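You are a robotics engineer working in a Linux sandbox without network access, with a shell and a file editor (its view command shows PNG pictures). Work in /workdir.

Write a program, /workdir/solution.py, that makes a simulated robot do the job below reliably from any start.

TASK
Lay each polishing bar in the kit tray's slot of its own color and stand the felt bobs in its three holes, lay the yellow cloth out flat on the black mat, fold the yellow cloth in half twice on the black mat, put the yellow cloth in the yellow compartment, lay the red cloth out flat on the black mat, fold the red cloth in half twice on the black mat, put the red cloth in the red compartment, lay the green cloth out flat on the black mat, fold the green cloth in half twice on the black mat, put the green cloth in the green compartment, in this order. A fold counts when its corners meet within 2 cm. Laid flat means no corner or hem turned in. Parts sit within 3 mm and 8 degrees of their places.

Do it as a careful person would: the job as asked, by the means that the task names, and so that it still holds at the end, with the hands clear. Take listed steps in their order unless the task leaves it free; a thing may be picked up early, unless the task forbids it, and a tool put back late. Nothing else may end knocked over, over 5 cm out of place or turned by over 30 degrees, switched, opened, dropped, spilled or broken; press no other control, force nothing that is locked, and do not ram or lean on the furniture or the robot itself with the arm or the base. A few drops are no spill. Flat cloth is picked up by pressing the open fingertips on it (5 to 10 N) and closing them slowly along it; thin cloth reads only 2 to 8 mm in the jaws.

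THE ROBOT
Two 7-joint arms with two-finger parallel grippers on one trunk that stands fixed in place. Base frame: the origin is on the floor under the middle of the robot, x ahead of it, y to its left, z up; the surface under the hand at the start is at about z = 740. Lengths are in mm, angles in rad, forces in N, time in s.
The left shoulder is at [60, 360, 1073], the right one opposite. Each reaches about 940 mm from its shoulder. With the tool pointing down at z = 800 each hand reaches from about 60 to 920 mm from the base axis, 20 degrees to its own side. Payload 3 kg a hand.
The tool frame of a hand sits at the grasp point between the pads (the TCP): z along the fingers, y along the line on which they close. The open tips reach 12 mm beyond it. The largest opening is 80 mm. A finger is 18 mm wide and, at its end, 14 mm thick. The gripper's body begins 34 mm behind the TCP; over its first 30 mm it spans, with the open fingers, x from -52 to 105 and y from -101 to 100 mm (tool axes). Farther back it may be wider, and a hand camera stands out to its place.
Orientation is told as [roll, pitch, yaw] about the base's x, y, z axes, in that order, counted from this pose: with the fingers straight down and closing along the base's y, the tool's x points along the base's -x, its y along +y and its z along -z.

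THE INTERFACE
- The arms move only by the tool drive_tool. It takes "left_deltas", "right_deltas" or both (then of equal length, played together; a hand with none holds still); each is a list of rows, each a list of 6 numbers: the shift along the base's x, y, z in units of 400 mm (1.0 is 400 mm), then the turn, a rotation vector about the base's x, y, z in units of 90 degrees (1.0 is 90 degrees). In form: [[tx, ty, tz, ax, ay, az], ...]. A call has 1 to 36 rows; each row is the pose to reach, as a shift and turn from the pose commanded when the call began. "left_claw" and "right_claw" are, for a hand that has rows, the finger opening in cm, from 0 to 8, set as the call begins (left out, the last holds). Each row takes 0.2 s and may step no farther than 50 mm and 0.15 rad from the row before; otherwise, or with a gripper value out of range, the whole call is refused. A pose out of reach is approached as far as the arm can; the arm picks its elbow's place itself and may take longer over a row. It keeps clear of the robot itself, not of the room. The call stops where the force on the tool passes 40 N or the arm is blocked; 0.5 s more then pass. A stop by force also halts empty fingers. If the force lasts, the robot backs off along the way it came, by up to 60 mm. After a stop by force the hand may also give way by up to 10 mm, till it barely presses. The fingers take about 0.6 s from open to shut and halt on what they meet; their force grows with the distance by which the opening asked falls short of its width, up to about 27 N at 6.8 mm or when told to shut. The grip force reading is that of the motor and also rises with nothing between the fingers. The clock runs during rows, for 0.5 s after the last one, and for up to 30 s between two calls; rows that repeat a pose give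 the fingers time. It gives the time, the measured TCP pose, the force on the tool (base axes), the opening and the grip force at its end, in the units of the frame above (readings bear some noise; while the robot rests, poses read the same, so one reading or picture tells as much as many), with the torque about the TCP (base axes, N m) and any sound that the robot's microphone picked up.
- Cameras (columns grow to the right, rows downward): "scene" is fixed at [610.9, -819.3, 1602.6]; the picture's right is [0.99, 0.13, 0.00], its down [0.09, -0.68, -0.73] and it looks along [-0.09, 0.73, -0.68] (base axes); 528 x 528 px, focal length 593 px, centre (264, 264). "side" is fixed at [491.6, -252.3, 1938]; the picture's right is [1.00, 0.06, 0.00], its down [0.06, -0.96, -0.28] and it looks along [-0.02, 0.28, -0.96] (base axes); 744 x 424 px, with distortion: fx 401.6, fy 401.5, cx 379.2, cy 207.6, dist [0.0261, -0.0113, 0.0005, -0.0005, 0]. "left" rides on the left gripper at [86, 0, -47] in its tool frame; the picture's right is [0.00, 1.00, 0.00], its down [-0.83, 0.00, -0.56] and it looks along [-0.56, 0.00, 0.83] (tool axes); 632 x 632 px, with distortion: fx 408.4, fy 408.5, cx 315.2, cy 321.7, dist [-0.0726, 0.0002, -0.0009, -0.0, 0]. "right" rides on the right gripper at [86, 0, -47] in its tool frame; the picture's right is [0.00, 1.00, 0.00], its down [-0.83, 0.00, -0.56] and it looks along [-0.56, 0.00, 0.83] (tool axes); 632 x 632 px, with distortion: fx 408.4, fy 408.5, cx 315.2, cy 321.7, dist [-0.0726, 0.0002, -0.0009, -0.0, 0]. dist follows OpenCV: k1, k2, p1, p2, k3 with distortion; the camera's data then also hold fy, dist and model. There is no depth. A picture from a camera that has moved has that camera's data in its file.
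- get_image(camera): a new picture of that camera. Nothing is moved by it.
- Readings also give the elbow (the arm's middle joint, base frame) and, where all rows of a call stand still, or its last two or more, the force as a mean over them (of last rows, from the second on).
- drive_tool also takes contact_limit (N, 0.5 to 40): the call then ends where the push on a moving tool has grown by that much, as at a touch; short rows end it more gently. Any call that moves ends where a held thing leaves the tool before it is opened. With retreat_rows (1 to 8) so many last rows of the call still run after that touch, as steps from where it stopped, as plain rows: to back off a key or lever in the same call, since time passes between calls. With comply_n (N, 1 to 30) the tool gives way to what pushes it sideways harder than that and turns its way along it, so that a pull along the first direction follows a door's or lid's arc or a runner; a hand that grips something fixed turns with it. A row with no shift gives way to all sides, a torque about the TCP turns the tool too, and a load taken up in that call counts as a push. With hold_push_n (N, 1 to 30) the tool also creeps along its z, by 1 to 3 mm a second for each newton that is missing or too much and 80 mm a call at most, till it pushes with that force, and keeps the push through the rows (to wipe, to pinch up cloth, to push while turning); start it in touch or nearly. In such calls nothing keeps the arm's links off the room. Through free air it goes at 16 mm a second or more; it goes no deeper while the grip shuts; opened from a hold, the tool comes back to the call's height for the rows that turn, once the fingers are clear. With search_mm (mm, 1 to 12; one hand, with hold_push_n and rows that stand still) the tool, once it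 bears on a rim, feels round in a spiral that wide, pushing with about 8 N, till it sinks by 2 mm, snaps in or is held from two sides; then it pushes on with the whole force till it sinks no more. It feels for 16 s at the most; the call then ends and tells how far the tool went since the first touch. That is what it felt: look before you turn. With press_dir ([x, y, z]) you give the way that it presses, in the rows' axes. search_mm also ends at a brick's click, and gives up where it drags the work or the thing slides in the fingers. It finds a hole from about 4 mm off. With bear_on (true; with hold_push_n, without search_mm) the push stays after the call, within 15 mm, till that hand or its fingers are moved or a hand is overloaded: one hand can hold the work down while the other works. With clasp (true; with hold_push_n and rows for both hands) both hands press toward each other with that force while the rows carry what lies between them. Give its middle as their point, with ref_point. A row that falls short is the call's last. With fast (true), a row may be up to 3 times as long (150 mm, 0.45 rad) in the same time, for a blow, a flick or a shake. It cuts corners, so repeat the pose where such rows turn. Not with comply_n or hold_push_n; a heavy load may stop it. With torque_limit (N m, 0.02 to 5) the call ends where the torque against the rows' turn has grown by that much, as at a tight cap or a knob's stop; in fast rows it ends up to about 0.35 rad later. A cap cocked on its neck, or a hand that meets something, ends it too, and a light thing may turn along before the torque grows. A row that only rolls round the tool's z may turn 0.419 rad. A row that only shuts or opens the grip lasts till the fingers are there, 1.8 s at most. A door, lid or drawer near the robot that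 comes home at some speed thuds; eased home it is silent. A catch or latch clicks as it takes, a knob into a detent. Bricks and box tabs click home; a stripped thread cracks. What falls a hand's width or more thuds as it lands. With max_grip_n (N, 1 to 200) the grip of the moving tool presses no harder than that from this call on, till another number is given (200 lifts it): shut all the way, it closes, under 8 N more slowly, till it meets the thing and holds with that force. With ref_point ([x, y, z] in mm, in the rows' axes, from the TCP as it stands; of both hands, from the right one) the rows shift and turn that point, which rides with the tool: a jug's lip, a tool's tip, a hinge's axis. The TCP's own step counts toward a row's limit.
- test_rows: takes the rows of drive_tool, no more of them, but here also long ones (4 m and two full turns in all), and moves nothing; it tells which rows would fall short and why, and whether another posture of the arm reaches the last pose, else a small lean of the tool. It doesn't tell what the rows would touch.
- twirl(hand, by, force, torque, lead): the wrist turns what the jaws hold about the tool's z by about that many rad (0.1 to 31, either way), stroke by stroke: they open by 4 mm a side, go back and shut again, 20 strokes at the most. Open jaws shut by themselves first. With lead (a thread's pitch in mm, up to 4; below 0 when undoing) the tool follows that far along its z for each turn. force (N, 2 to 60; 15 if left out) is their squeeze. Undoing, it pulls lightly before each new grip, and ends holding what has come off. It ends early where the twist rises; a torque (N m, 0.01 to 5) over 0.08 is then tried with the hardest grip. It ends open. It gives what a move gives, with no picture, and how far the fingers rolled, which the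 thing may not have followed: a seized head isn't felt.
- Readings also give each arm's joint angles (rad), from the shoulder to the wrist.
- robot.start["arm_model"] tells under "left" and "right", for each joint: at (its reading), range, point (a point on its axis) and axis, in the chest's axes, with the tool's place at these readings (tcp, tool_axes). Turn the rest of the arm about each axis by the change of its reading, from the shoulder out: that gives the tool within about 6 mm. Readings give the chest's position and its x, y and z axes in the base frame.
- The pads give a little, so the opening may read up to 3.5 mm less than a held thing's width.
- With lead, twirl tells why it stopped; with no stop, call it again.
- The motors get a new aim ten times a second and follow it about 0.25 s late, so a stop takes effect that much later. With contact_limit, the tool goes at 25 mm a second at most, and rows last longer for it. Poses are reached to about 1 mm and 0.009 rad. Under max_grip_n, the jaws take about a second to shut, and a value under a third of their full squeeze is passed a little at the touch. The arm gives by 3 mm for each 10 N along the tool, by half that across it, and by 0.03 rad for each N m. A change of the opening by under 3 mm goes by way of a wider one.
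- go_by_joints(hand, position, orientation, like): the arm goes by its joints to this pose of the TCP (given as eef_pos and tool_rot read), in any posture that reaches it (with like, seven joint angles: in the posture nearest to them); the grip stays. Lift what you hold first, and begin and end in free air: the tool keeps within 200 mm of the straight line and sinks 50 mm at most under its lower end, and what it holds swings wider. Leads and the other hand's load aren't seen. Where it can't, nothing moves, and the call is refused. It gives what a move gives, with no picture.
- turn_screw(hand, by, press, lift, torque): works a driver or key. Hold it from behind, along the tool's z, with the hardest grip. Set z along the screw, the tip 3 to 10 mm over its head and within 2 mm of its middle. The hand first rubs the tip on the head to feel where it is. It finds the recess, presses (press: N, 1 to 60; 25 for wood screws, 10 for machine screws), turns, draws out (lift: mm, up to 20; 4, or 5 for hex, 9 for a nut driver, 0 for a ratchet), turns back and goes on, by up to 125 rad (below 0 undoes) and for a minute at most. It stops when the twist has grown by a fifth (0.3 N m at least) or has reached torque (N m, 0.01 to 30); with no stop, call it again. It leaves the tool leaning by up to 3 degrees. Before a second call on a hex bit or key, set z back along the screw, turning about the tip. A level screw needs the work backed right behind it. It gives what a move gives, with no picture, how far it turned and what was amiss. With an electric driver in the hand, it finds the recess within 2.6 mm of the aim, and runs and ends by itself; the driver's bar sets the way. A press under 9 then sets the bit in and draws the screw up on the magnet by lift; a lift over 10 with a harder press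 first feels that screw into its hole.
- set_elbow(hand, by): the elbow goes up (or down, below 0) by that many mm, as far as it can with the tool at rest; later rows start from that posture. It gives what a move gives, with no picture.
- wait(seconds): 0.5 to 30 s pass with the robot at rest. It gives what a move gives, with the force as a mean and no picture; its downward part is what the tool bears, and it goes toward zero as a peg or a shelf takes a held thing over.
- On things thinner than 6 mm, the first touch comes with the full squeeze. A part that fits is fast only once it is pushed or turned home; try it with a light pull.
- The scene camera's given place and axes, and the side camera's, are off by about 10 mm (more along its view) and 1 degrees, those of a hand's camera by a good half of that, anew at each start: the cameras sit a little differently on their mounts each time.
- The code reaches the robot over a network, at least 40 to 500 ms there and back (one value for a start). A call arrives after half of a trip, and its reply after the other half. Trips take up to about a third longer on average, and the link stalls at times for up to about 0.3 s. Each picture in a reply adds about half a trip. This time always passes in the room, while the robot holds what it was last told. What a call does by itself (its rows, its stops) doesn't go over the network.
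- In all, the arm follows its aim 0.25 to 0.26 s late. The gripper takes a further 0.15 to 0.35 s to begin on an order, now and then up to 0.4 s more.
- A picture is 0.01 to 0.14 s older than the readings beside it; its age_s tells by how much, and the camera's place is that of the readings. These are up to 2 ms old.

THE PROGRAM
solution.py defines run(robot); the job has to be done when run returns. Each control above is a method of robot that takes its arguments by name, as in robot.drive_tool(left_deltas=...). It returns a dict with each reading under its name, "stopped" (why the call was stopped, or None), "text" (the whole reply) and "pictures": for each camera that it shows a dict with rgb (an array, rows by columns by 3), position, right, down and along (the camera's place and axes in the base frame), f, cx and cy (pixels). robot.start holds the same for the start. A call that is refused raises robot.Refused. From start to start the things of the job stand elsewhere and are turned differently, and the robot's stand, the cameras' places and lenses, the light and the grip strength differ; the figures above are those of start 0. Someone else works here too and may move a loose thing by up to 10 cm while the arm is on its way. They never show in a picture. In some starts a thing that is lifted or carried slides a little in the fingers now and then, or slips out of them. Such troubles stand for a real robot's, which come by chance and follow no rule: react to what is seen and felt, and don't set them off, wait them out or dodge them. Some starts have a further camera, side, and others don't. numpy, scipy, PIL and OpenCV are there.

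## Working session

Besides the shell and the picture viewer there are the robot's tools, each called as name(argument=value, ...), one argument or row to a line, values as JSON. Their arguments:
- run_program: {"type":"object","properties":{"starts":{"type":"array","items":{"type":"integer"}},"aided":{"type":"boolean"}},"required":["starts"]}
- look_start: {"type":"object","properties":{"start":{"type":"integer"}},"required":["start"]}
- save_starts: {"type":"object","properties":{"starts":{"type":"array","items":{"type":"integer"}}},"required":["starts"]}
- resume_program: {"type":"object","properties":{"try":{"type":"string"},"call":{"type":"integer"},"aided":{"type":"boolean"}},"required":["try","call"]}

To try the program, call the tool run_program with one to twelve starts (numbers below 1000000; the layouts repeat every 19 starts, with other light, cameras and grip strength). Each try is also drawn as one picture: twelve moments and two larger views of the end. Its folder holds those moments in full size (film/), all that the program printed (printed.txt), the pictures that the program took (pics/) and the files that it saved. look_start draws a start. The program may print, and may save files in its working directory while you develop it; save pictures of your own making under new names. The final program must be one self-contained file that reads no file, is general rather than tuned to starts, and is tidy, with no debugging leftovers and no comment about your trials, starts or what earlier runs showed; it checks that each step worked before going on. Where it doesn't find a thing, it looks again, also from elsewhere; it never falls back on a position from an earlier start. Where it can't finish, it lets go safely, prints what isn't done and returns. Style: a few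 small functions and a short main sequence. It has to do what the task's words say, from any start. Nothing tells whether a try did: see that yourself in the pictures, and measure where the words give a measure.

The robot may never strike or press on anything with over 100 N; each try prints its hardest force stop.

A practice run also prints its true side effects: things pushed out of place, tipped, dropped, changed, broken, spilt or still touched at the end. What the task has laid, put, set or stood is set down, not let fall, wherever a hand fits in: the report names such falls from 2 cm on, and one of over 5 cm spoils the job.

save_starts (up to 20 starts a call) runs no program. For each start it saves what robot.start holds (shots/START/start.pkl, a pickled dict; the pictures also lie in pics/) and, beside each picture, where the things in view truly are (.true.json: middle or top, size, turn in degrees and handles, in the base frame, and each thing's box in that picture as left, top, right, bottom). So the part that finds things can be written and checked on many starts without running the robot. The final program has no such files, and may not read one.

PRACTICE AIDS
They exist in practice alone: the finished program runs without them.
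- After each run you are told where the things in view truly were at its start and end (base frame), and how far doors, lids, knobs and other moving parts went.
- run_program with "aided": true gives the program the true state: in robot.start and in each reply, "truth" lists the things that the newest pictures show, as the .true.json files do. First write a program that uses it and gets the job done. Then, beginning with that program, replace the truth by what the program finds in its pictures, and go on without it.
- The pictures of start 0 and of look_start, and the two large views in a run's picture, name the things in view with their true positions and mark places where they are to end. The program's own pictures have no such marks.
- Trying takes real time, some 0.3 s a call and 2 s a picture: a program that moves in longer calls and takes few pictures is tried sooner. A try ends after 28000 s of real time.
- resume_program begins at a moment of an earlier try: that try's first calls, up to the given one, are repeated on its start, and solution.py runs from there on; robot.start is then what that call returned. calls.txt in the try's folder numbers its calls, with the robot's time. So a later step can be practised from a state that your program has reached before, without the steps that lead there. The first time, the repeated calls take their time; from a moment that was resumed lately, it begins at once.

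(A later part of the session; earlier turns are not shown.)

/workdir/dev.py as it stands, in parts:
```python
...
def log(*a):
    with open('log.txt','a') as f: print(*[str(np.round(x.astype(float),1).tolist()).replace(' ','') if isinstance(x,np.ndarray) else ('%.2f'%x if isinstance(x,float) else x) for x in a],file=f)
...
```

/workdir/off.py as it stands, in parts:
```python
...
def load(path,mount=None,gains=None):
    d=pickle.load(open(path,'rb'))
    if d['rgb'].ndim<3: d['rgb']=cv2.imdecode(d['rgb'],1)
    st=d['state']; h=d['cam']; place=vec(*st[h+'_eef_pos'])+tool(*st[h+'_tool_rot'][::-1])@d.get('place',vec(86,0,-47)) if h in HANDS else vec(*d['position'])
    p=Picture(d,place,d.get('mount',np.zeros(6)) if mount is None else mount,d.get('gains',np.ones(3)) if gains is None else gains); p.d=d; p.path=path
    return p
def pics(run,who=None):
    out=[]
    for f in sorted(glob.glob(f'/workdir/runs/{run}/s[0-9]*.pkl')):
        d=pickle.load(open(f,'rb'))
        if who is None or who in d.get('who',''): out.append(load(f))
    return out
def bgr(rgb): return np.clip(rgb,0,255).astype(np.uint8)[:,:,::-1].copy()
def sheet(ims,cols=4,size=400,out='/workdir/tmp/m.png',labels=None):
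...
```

View /workdir/tmp/m.png

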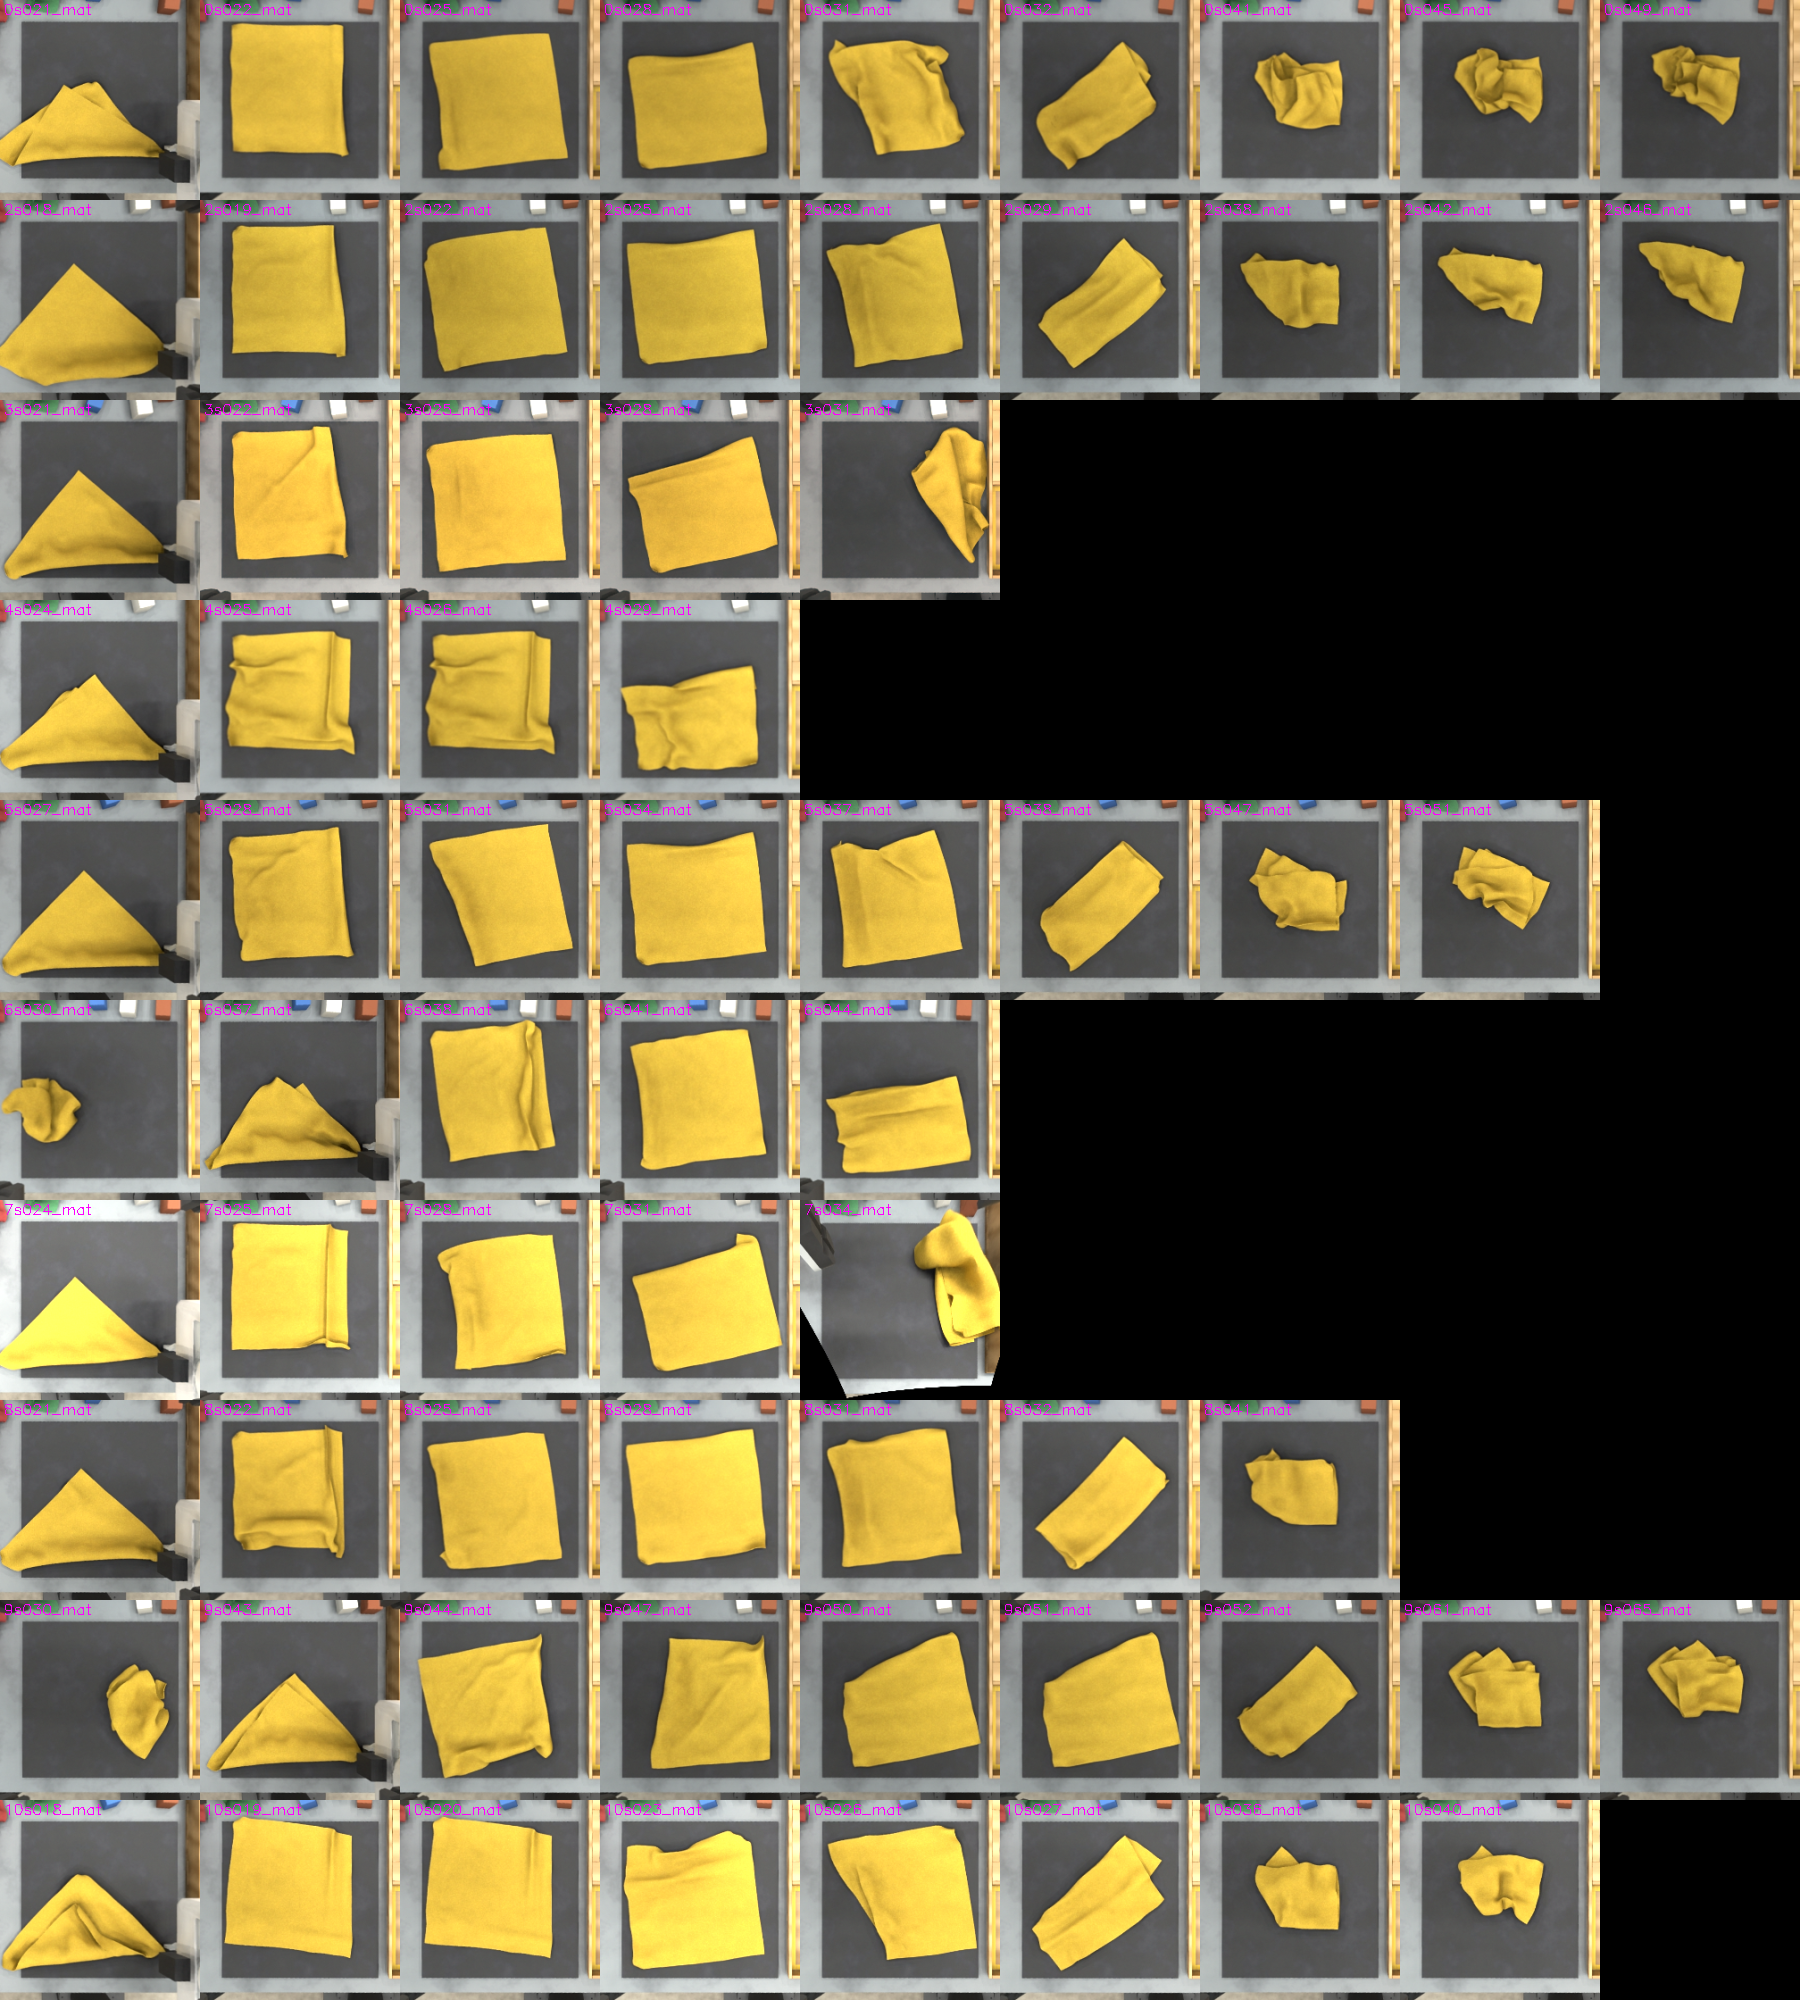

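```bash
cd /workdir && cat > tmp/q2.py <<'E'
from off import *
import sys
# RUN cols size  start:pic,pic ...
run=sys.argv[1]; ims=[];lab=[]
for a in sys.argv[4:]:
    s,ks=a.split(':')
    for k in ks.split(','):
        p=load('runs/%s_start%s/s%03d.pkl'%(run,s,int(k))); im=bgr(p.rgb*1.3)
        if p.d['cam']=='scene': im=cv2.resize(im[130:330,130:330],(600,600))
        ims.append(im); lab.append('%s:%s %s %s'%(s,k,p.d['cam'][0],p.d['who'][-12:]))
sheet(ims,int(sys.argv[2]),int(sys.argv[3]),labels=lab)
E
./py tmp/q2.py 016 6 320 3:23,24,26,27 5:29,30 6:42,43 7:26,27 2:20,21 8:33,34,36,37,39,40
```

```text
(no output)
```

View /workdir/tmp/m.png

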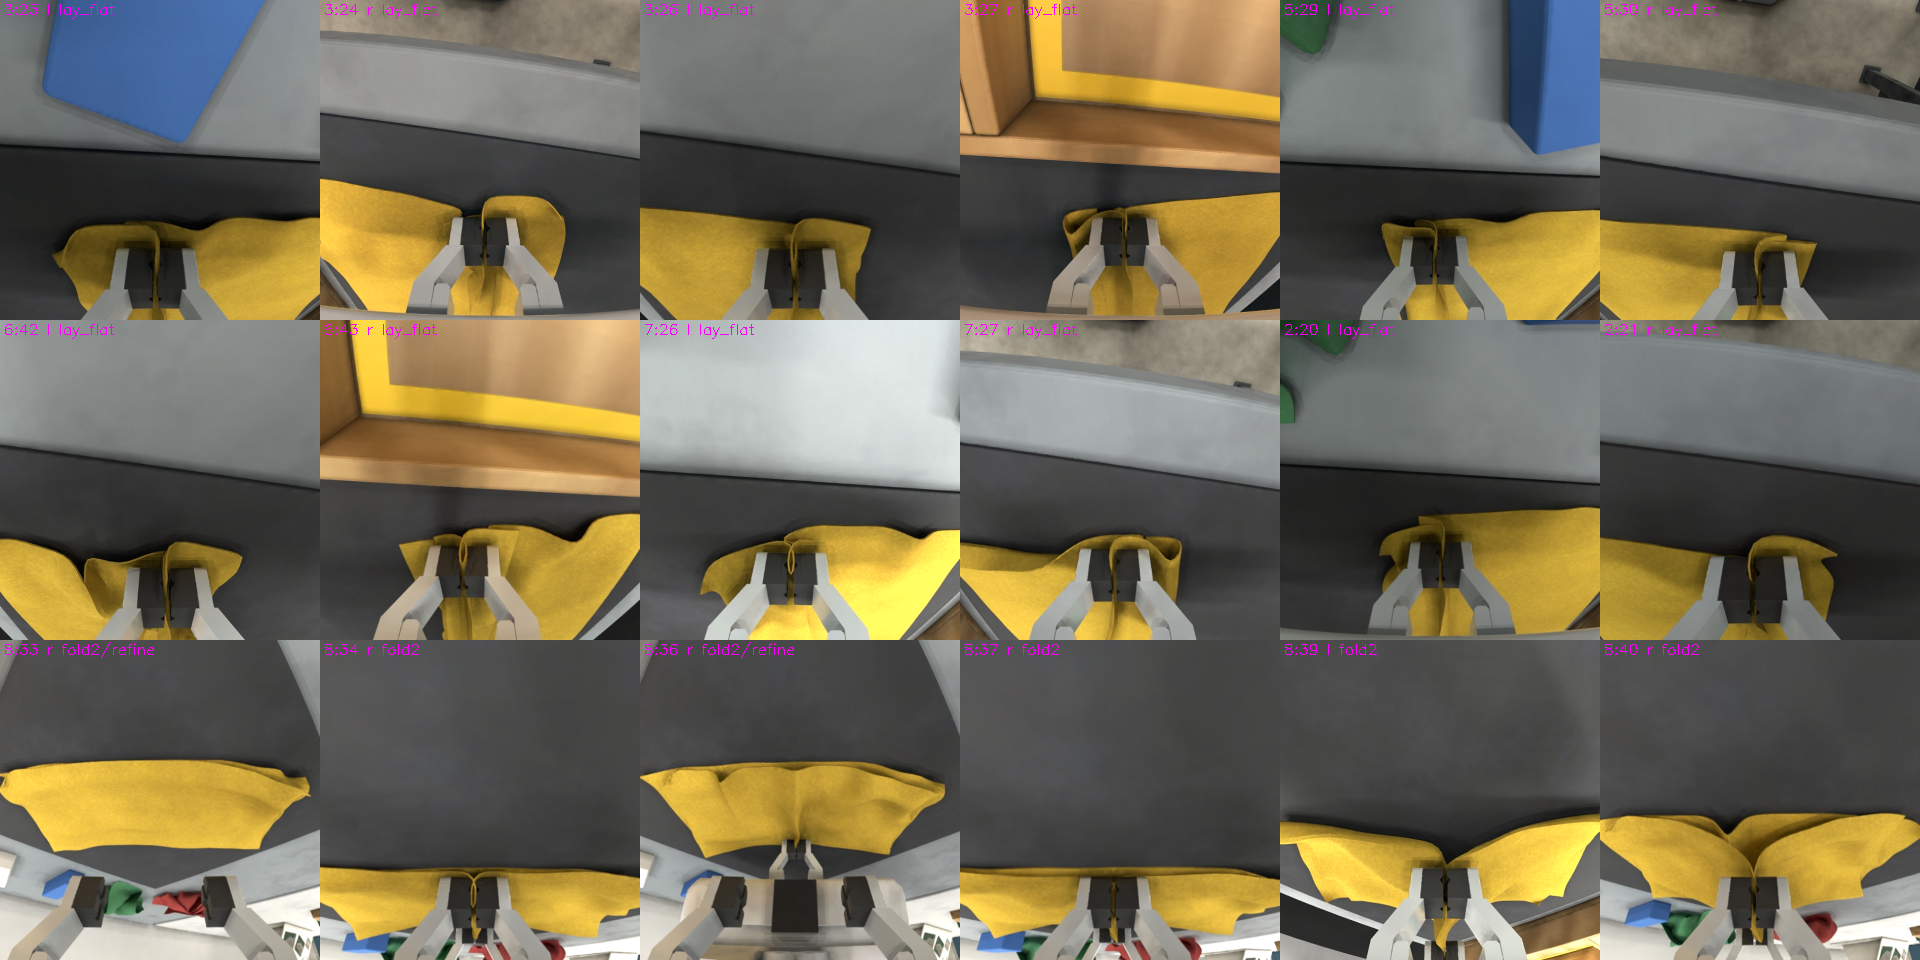

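```bash
cd /workdir && cat > tmp/q3.py <<'E'
from off import *
ims=[];lab=[]
for s in (0,2,5,9,10,8):
    P=[p for p in pics('016_start%d'%s) if 'fold2' in p.d['who'] and p.d['cam']=='right']
    for p in P[:4]:
        im=bgr(p.rgb*1.4); r=(200,380) if 'refine' in p.d['who'] else (390,570)
        ims.append(cv2.resize(im[r[0]:r[1],130:500],(480,234)))
cv2.imwrite('tmp/m.png',np.vstack([np.hstack(ims[i:i+4]) for i in range(0,len(ims),4)]))
E
./py tmp/q3.py; sed -n '/^LAYFLAT 1/,/^LAYFLAT 2/p' runs/016_start3/log.txt | cut -c1-170 | tail -14; sed -n '/^WIDTH/,/fold2.lay.hang/p' runs/016_start2/log.txt | cut -c1-150
```

```text
t226 lay_flat/lay/pull_taut n13 l[316.1,224.6,964.4] F[0,0,0] w2.3 g15 stopped in row 8 (left hand): the force on the tool changed by as much as was asked; the commanded 
TAUT 206.49 216.05 True
t230 lay_flat/lay n19 l[442.3,232.8,760.4] F[0,0,1] w2.3 g15 r[468.1,19.9,759.6] F[0,1,1] w2.1 g9 
  pic 26 left lay_flat
  pic 27 right lay_flat
t232 lay_flat/press n3 l[442.6,233.2,759.1] F[0,0,1] w2.3 g15 T[-3,1] r[468.2,20.5,758.7] F[-2,0,3] w2.1 g8 T[1,-2] 
t234 lay_flat n1 l[442.8,233.5,760.2] F[-2,0,8] w60.1 g0 T[-29,2] r[467.7,20.6,760.3] F[-4,0,6] w59.3 g0 T[19,-4] 
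t238 lay_flat/slide n17 l[521.6,242.3,763.5] F[-6,2,9] w59.5 g0 T[-20,8] r[547.7,31.5,765.7] F[-5,0,7] w59.2 g0 T[20,2] 
t239 lay_flat/lift n3 l[522.9,243.0,822.0] F[0,0,0] w60.5 g0 r[549.2,29.5,823.6] F[1,1,1] w59.8 g0 
t242 view_mat n9 l[430.2,429.9,1060.3] F[0,-1,0] w79.8 g0 r[481.7,81.8,1054.8] F[0,1,-1] w80.0 g0 
  pic 28 right view_mat
CLOTH area 0.825 [465.9,124.7,745.1] 252.08 212.98 -1.32
QUAD 181.35 246.52 207.20 238.31 diag 307.04 313.66
LAYFLAT 2 28 22
WIDTH 117.51
t280 fold2 n10 r[425.3,90.1,842.8] F[0,0,-1] w47.9 g0 
  pic 30 right fold2/refine
REFINE 0.38 -0.01
t283 fold2/pinch/touch n11 l[505.6,157.3,768.4] F[0,0,3] w47.7 g0 r[421.6,91.6,770.5] F[0,0,1] w47.9 g0 
t284 fold2/pinch/touch n3 l[504.4,158.6,759.4] F[0,0,1] w47.8 g0 r[424.5,90.2,760.5] F[0,0,0] w47.9 g0 
t285 fold2/pinch/touch n2 l[505.6,156.2,757.4] F[1,0,1] w47.8 g0 r[423.6,89.4,758.4] F[-1,1,1] w47.9 g1 
t286 fold2/pinch/touch/press n3 l[505.6,156.2,757.1] F[-3,2,8] w47.8 g0 T[5,2] r[423.7,89.6,758.2] F[0,0,2] w47.9 g0 T[-4,1] 
t292 fold2/pinch n1 l[505.5,155.9,757.1] F[0,0,7] w2.0 g10 T[-2,6] r[423.5,91.7,758.3] F[-2,3,7] w2.2 g14 T[-6,3] 
PINCH 48.00 [('l', 2.0), ('r', 2.2)]
  pic 31 right fold2
  pic 32 scene fold2
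t293 fold2/press n3 r[423.5,91.7,758.3] F[-2,3,7] w2.2 g13 T[-4,4] 
t294 fold2 n1 r[424.8,89.7,758.4] F[0,-6,10] w47.3 g0 T[-25,11] 
t296 fold2/slide n4 r[431.1,95.4,758.5] F[0,0,1] w47.9 g0 T[-2,-2] 
t297 fold2 n4 r[424.8,89.2,841.1] F[-1,0,0] w47.9 g0 
  pic 33 right fold2/refine
REFINE -9.98 -0.05
t299 fold2/pinch/touch n3 r[431.3,96.0,769.5] F[0,0,0] w47.9 g0 
t300 fold2/pinch/touch n3 r[431.9,97.0,761.4] F[1,0,0] w47.9 g0 
t301 fold2/pinch/touch n3 r[431.9,97.1,758.9] F[0,-1,2] w47.8 g0 
t302 fold2/pinch/touch/press n3 r[432.3,97.3,758.6] F[-1,-2,6] w47.8 g0 T[-15,6] 
t308 fold2/pinch n1 r[432.0,98.1,758.4] F[-3,1,6] w1.9 g18 T[-6,10] 
PINCH 48.00 [('r', 1.9)]
  pic 34 right fold2
  pic 35 scene fold2
t309 fold2/lift n2 l[504.9,156.9,793.6] F[1,0,0] w2.0 g9 r[432.6,97.2,794.7] F[0,0,0] w1.9 g18 
  pic 36 left fold2
  pic 37 right fold2
t313 fold2/lay/hang n15 l[567.3,162.5,915.2] F[0,1,0] w2.0 g8 r[567.8,67.5,916.2] F[-1,-1,0] w1.9 g17 
```

View /workdir/tmp/m.png

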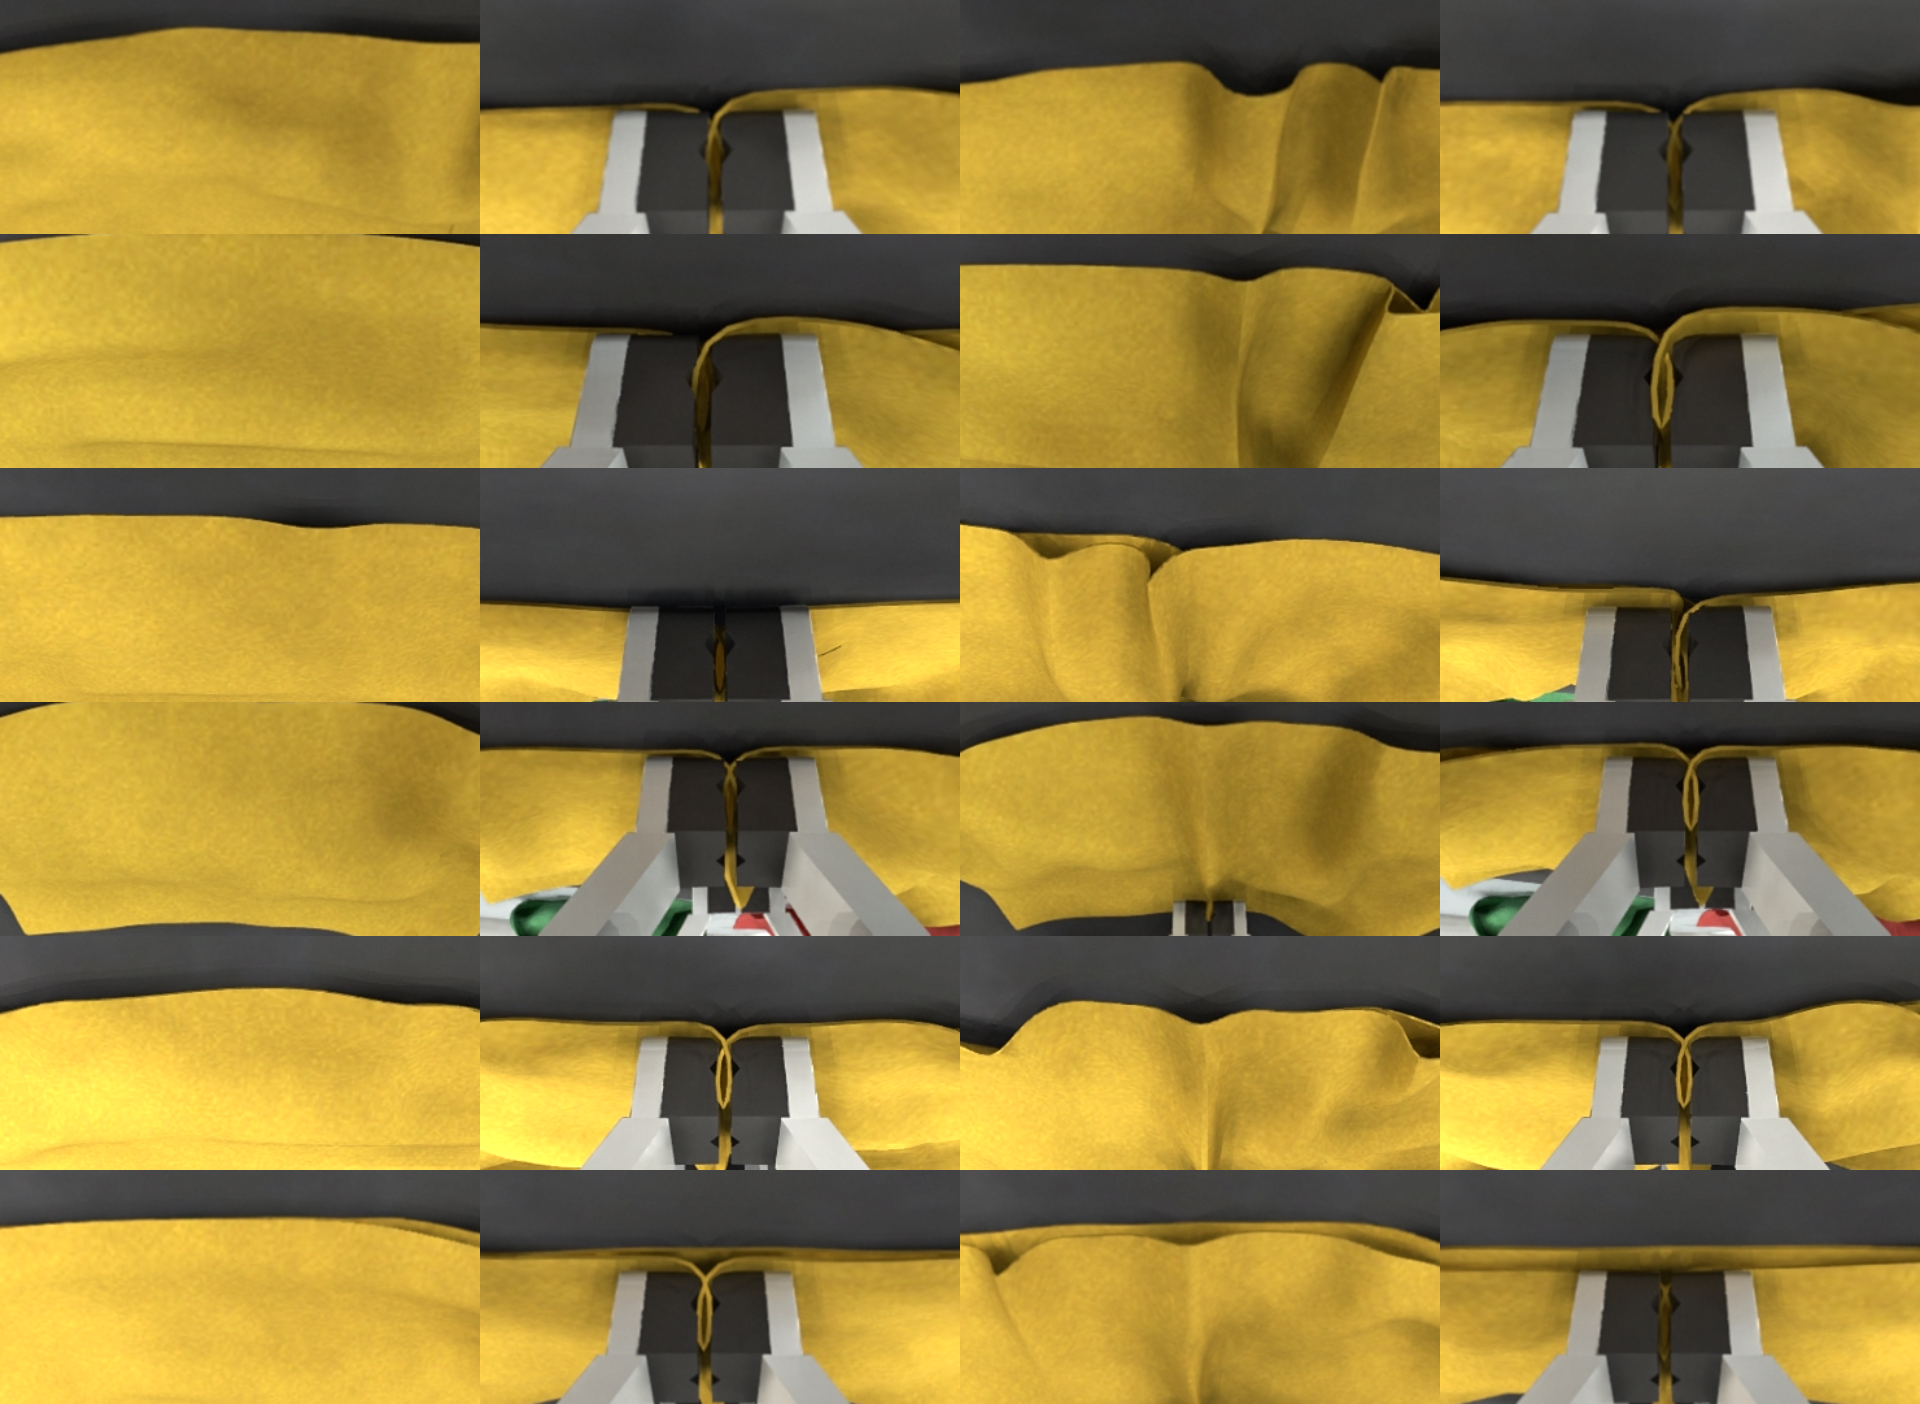

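```bash
cd /workdir && cat > tmp/q4.py <<'E'
import re,glob,numpy as np
for f in sorted(glob.glob('runs/016_start*/log.txt')):
    L=open(f).read().split('\n'); o=[]
    for i,l in enumerate(L):
        m=re.match(r't\d+ (lay_flat|fold1)/pinch/touch n(\d+) l\[([^]]*)\].* r\[([^]]*)\]',l)
        if m and int(m[2])>6:
            a,b=np.array(eval(m[3])),np.array(eval(m[4])); d=a-b
            blk=any('blocked' in x for x in L[i:i+7])
            o.append('%.2f/%d/y%d%s'%(np.arctan2(d[1],d[0])-np.pi/2,np.hypot(*d[:2]),b[1],'BLOCK' if blk else ''))
    print(f[9:-8],*o)
E
python3 tmp/q4.py; grep -h -B3 -A1 "^CLAMP" runs/016_start{2,9,10,8,5}/log.txt | grep -E "pic|CLAMP" | tr '\n' ' '; sed -n '/^LAYFLAT 0/,/^LAYFLAT 1/p' runs/016_start10/log.txt | cut -c1-210 | head -9
```

```text
start0 -1.38/189/y187 -1.57/205/y195 -1.42/206/y73 -1.16/158/y179 -1.27/163/y182 -1.37/169/y186 -1.42/173/y187 -1.23/185/y93
start1
start10 -1.03/156/y171BLOCK -1.10/158/y174BLOCK -1.14/160/y175BLOCK -1.59/201/y88 -1.51/195/y193 -1.22/213/y78
start15 -0.95/147/y208BLOCK -1.03/146/y211BLOCK -1.07/147/y213BLOCK
start2 -1.13/168/y180BLOCK -1.34/179/y188BLOCK -1.37/181/y190BLOCK -1.40/209/y64 -1.44/194/y171 -1.35/199/y119
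start3 -1.35/182/y181 -1.53/209/y186 -1.45/209/y73 -1.30/152/y167 -1.21/171/y-1
start4 -1.05/145/y169BLOCK -1.10/145/y172BLOCK -1.17/151/y168BLOCK -1.54/187/y80 -1.02/120/y176BLOCK -1.11/120/y179BLOCK -1.12/119/y179BLOCK
start5 -1.47/207/y187 -1.35/212/y51 -1.48/200/y178 -1.43/190/y134
start6 -1.44/216/y164 -1.42/206/y75 -1.02/110/y177BLOCK -1.11/111/y180BLOCK -1.15/109/y182BLOCK
start7 -1.18/171/y172 -1.27/174/y177 -1.44/188/y182 -1.58/208/y187 -1.44/193/y57 -1.31/145/y154 -1.29/200/y-4
start8 -1.12/165/y166BLOCK -1.28/171/y173BLOCK -1.38/177/y178BLOCK -1.43/207/y76 -1.45/191/y175 -1.45/206/y131
start9 -1.34/198/y176 -1.52/202/y67 -0.89/121/y149BLOCK -1.40/169/y103
CLAMP 70 12 1 2.80   pic 41 left stow CLAMP 42 16 0 3.20   pic 45 left stow CLAMP 56 12 0 8.90   pic 49 left stow CLAMP 42 16 0 1.70   pic 64 left stow CLAMP 56 12 0 7.40   pic 68 left stow CLAMP 56 12 0 2.20   pic 39 left stow CLAMP 56 22 1 8.00   pic 43 left stow CLAMP 70 12 1 5.00   pic 44 left stow CLAMP 70 12 1 4.40   pic 50 left stow CLAMP 42 16 0 6.40   pic 54 left stow LAYFLAT 0 45 35
t155 lay_flat/pinch/touch n15 l[560.5,252.0,887.3] F[1,0,0] w47.9 g0 r[425.9,171.8,883.2] F[0,0,0] w47.4 g0  left hand out of reach, approached as far as the arm can: row 10 (row 10: the arm would meet the othe
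t157 lay_flat/pinch/touch n32 l[564.8,246.4,877.5] F[0,0,1] w47.9 g0 r[424.0,174.1,871.7] F[0,1,0] w47.4 g0 stopped in row 5 (left hand): the arm was blocked (arm near the other arm); the commanded pose is no
t161 lay_flat/pinch/touch n36 l[568.9,241.7,867.7] F[0,1,-1] w47.9 g0 r[423.2,175.4,861.6] F[1,1,-1] w47.4 g0 stopped in row 10 (left hand): the arm was blocked (arm near the other arm); the commanded pose is n
t162 lay_flat/pinch/touch/press n3 l[568.7,241.6,860.1] F[1,0,0] w47.9 g0 T[0,2] r[422.6,175.1,853.2] F[0,0,0] w47.4 g0 T[3,1] 
t163 lay_flat/pinch n1 l[568.6,241.9,854.8] F[0,0,-1] w0.2 g25 T[0,1] r[422.8,174.1,845.9] F[1,0,0] w0.1 g17 T[-1,4] 
PINCH 48.00 [('l', 0.2), ('r', 0.1)]
t164 lay_flat/pinch/lift n1 l[568.5,241.9,854.9] F[0,0,-1] w0.2 g25 r[422.7,174.2,846.1] F[1,0,0] w0.1 g18 stopped in row 1 (left hand): the arm was blocked (arm near the other arm); the commanded pose is no
t165 lay_flat/pinch/touch n5 l[568.5,241.9,855.0] F[-1,0,0] w32.0 g4 r[422.7,174.2,846.2] F[0,1,0] w23.1 g4 stopped in row 1 (left hand): the arm was blocked (arm near the other arm); the commanded pose is no l
```

```bash
cd /workdir && cat > tmp/q5.py <<'E'
from off import *
ims=[];lab=[]
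for s in (2,9,10,8,5):
    P=[p for p in pics('016_start%d'%s) if p.d['who'].endswith('stow')]
    Lf=[p for p in P if p.d['cam']=='left'][-5:]; R=[p for p in P if p.d['cam']=='right'][-3:]
    for p in Lf[:3]: ims.append(bgr(p.rgb*1.4)[200:420,206:426])
    for p in Lf[3:]: ims.append(bgr(p.rgb*1.4)[200:520,156:476])
    ims.append(bgr(R[-1].rgb*1.3)[130:500,130:500])
sheet(ims,6,300)
E
./py tmp/q5.py
```

```text
(no output)
```

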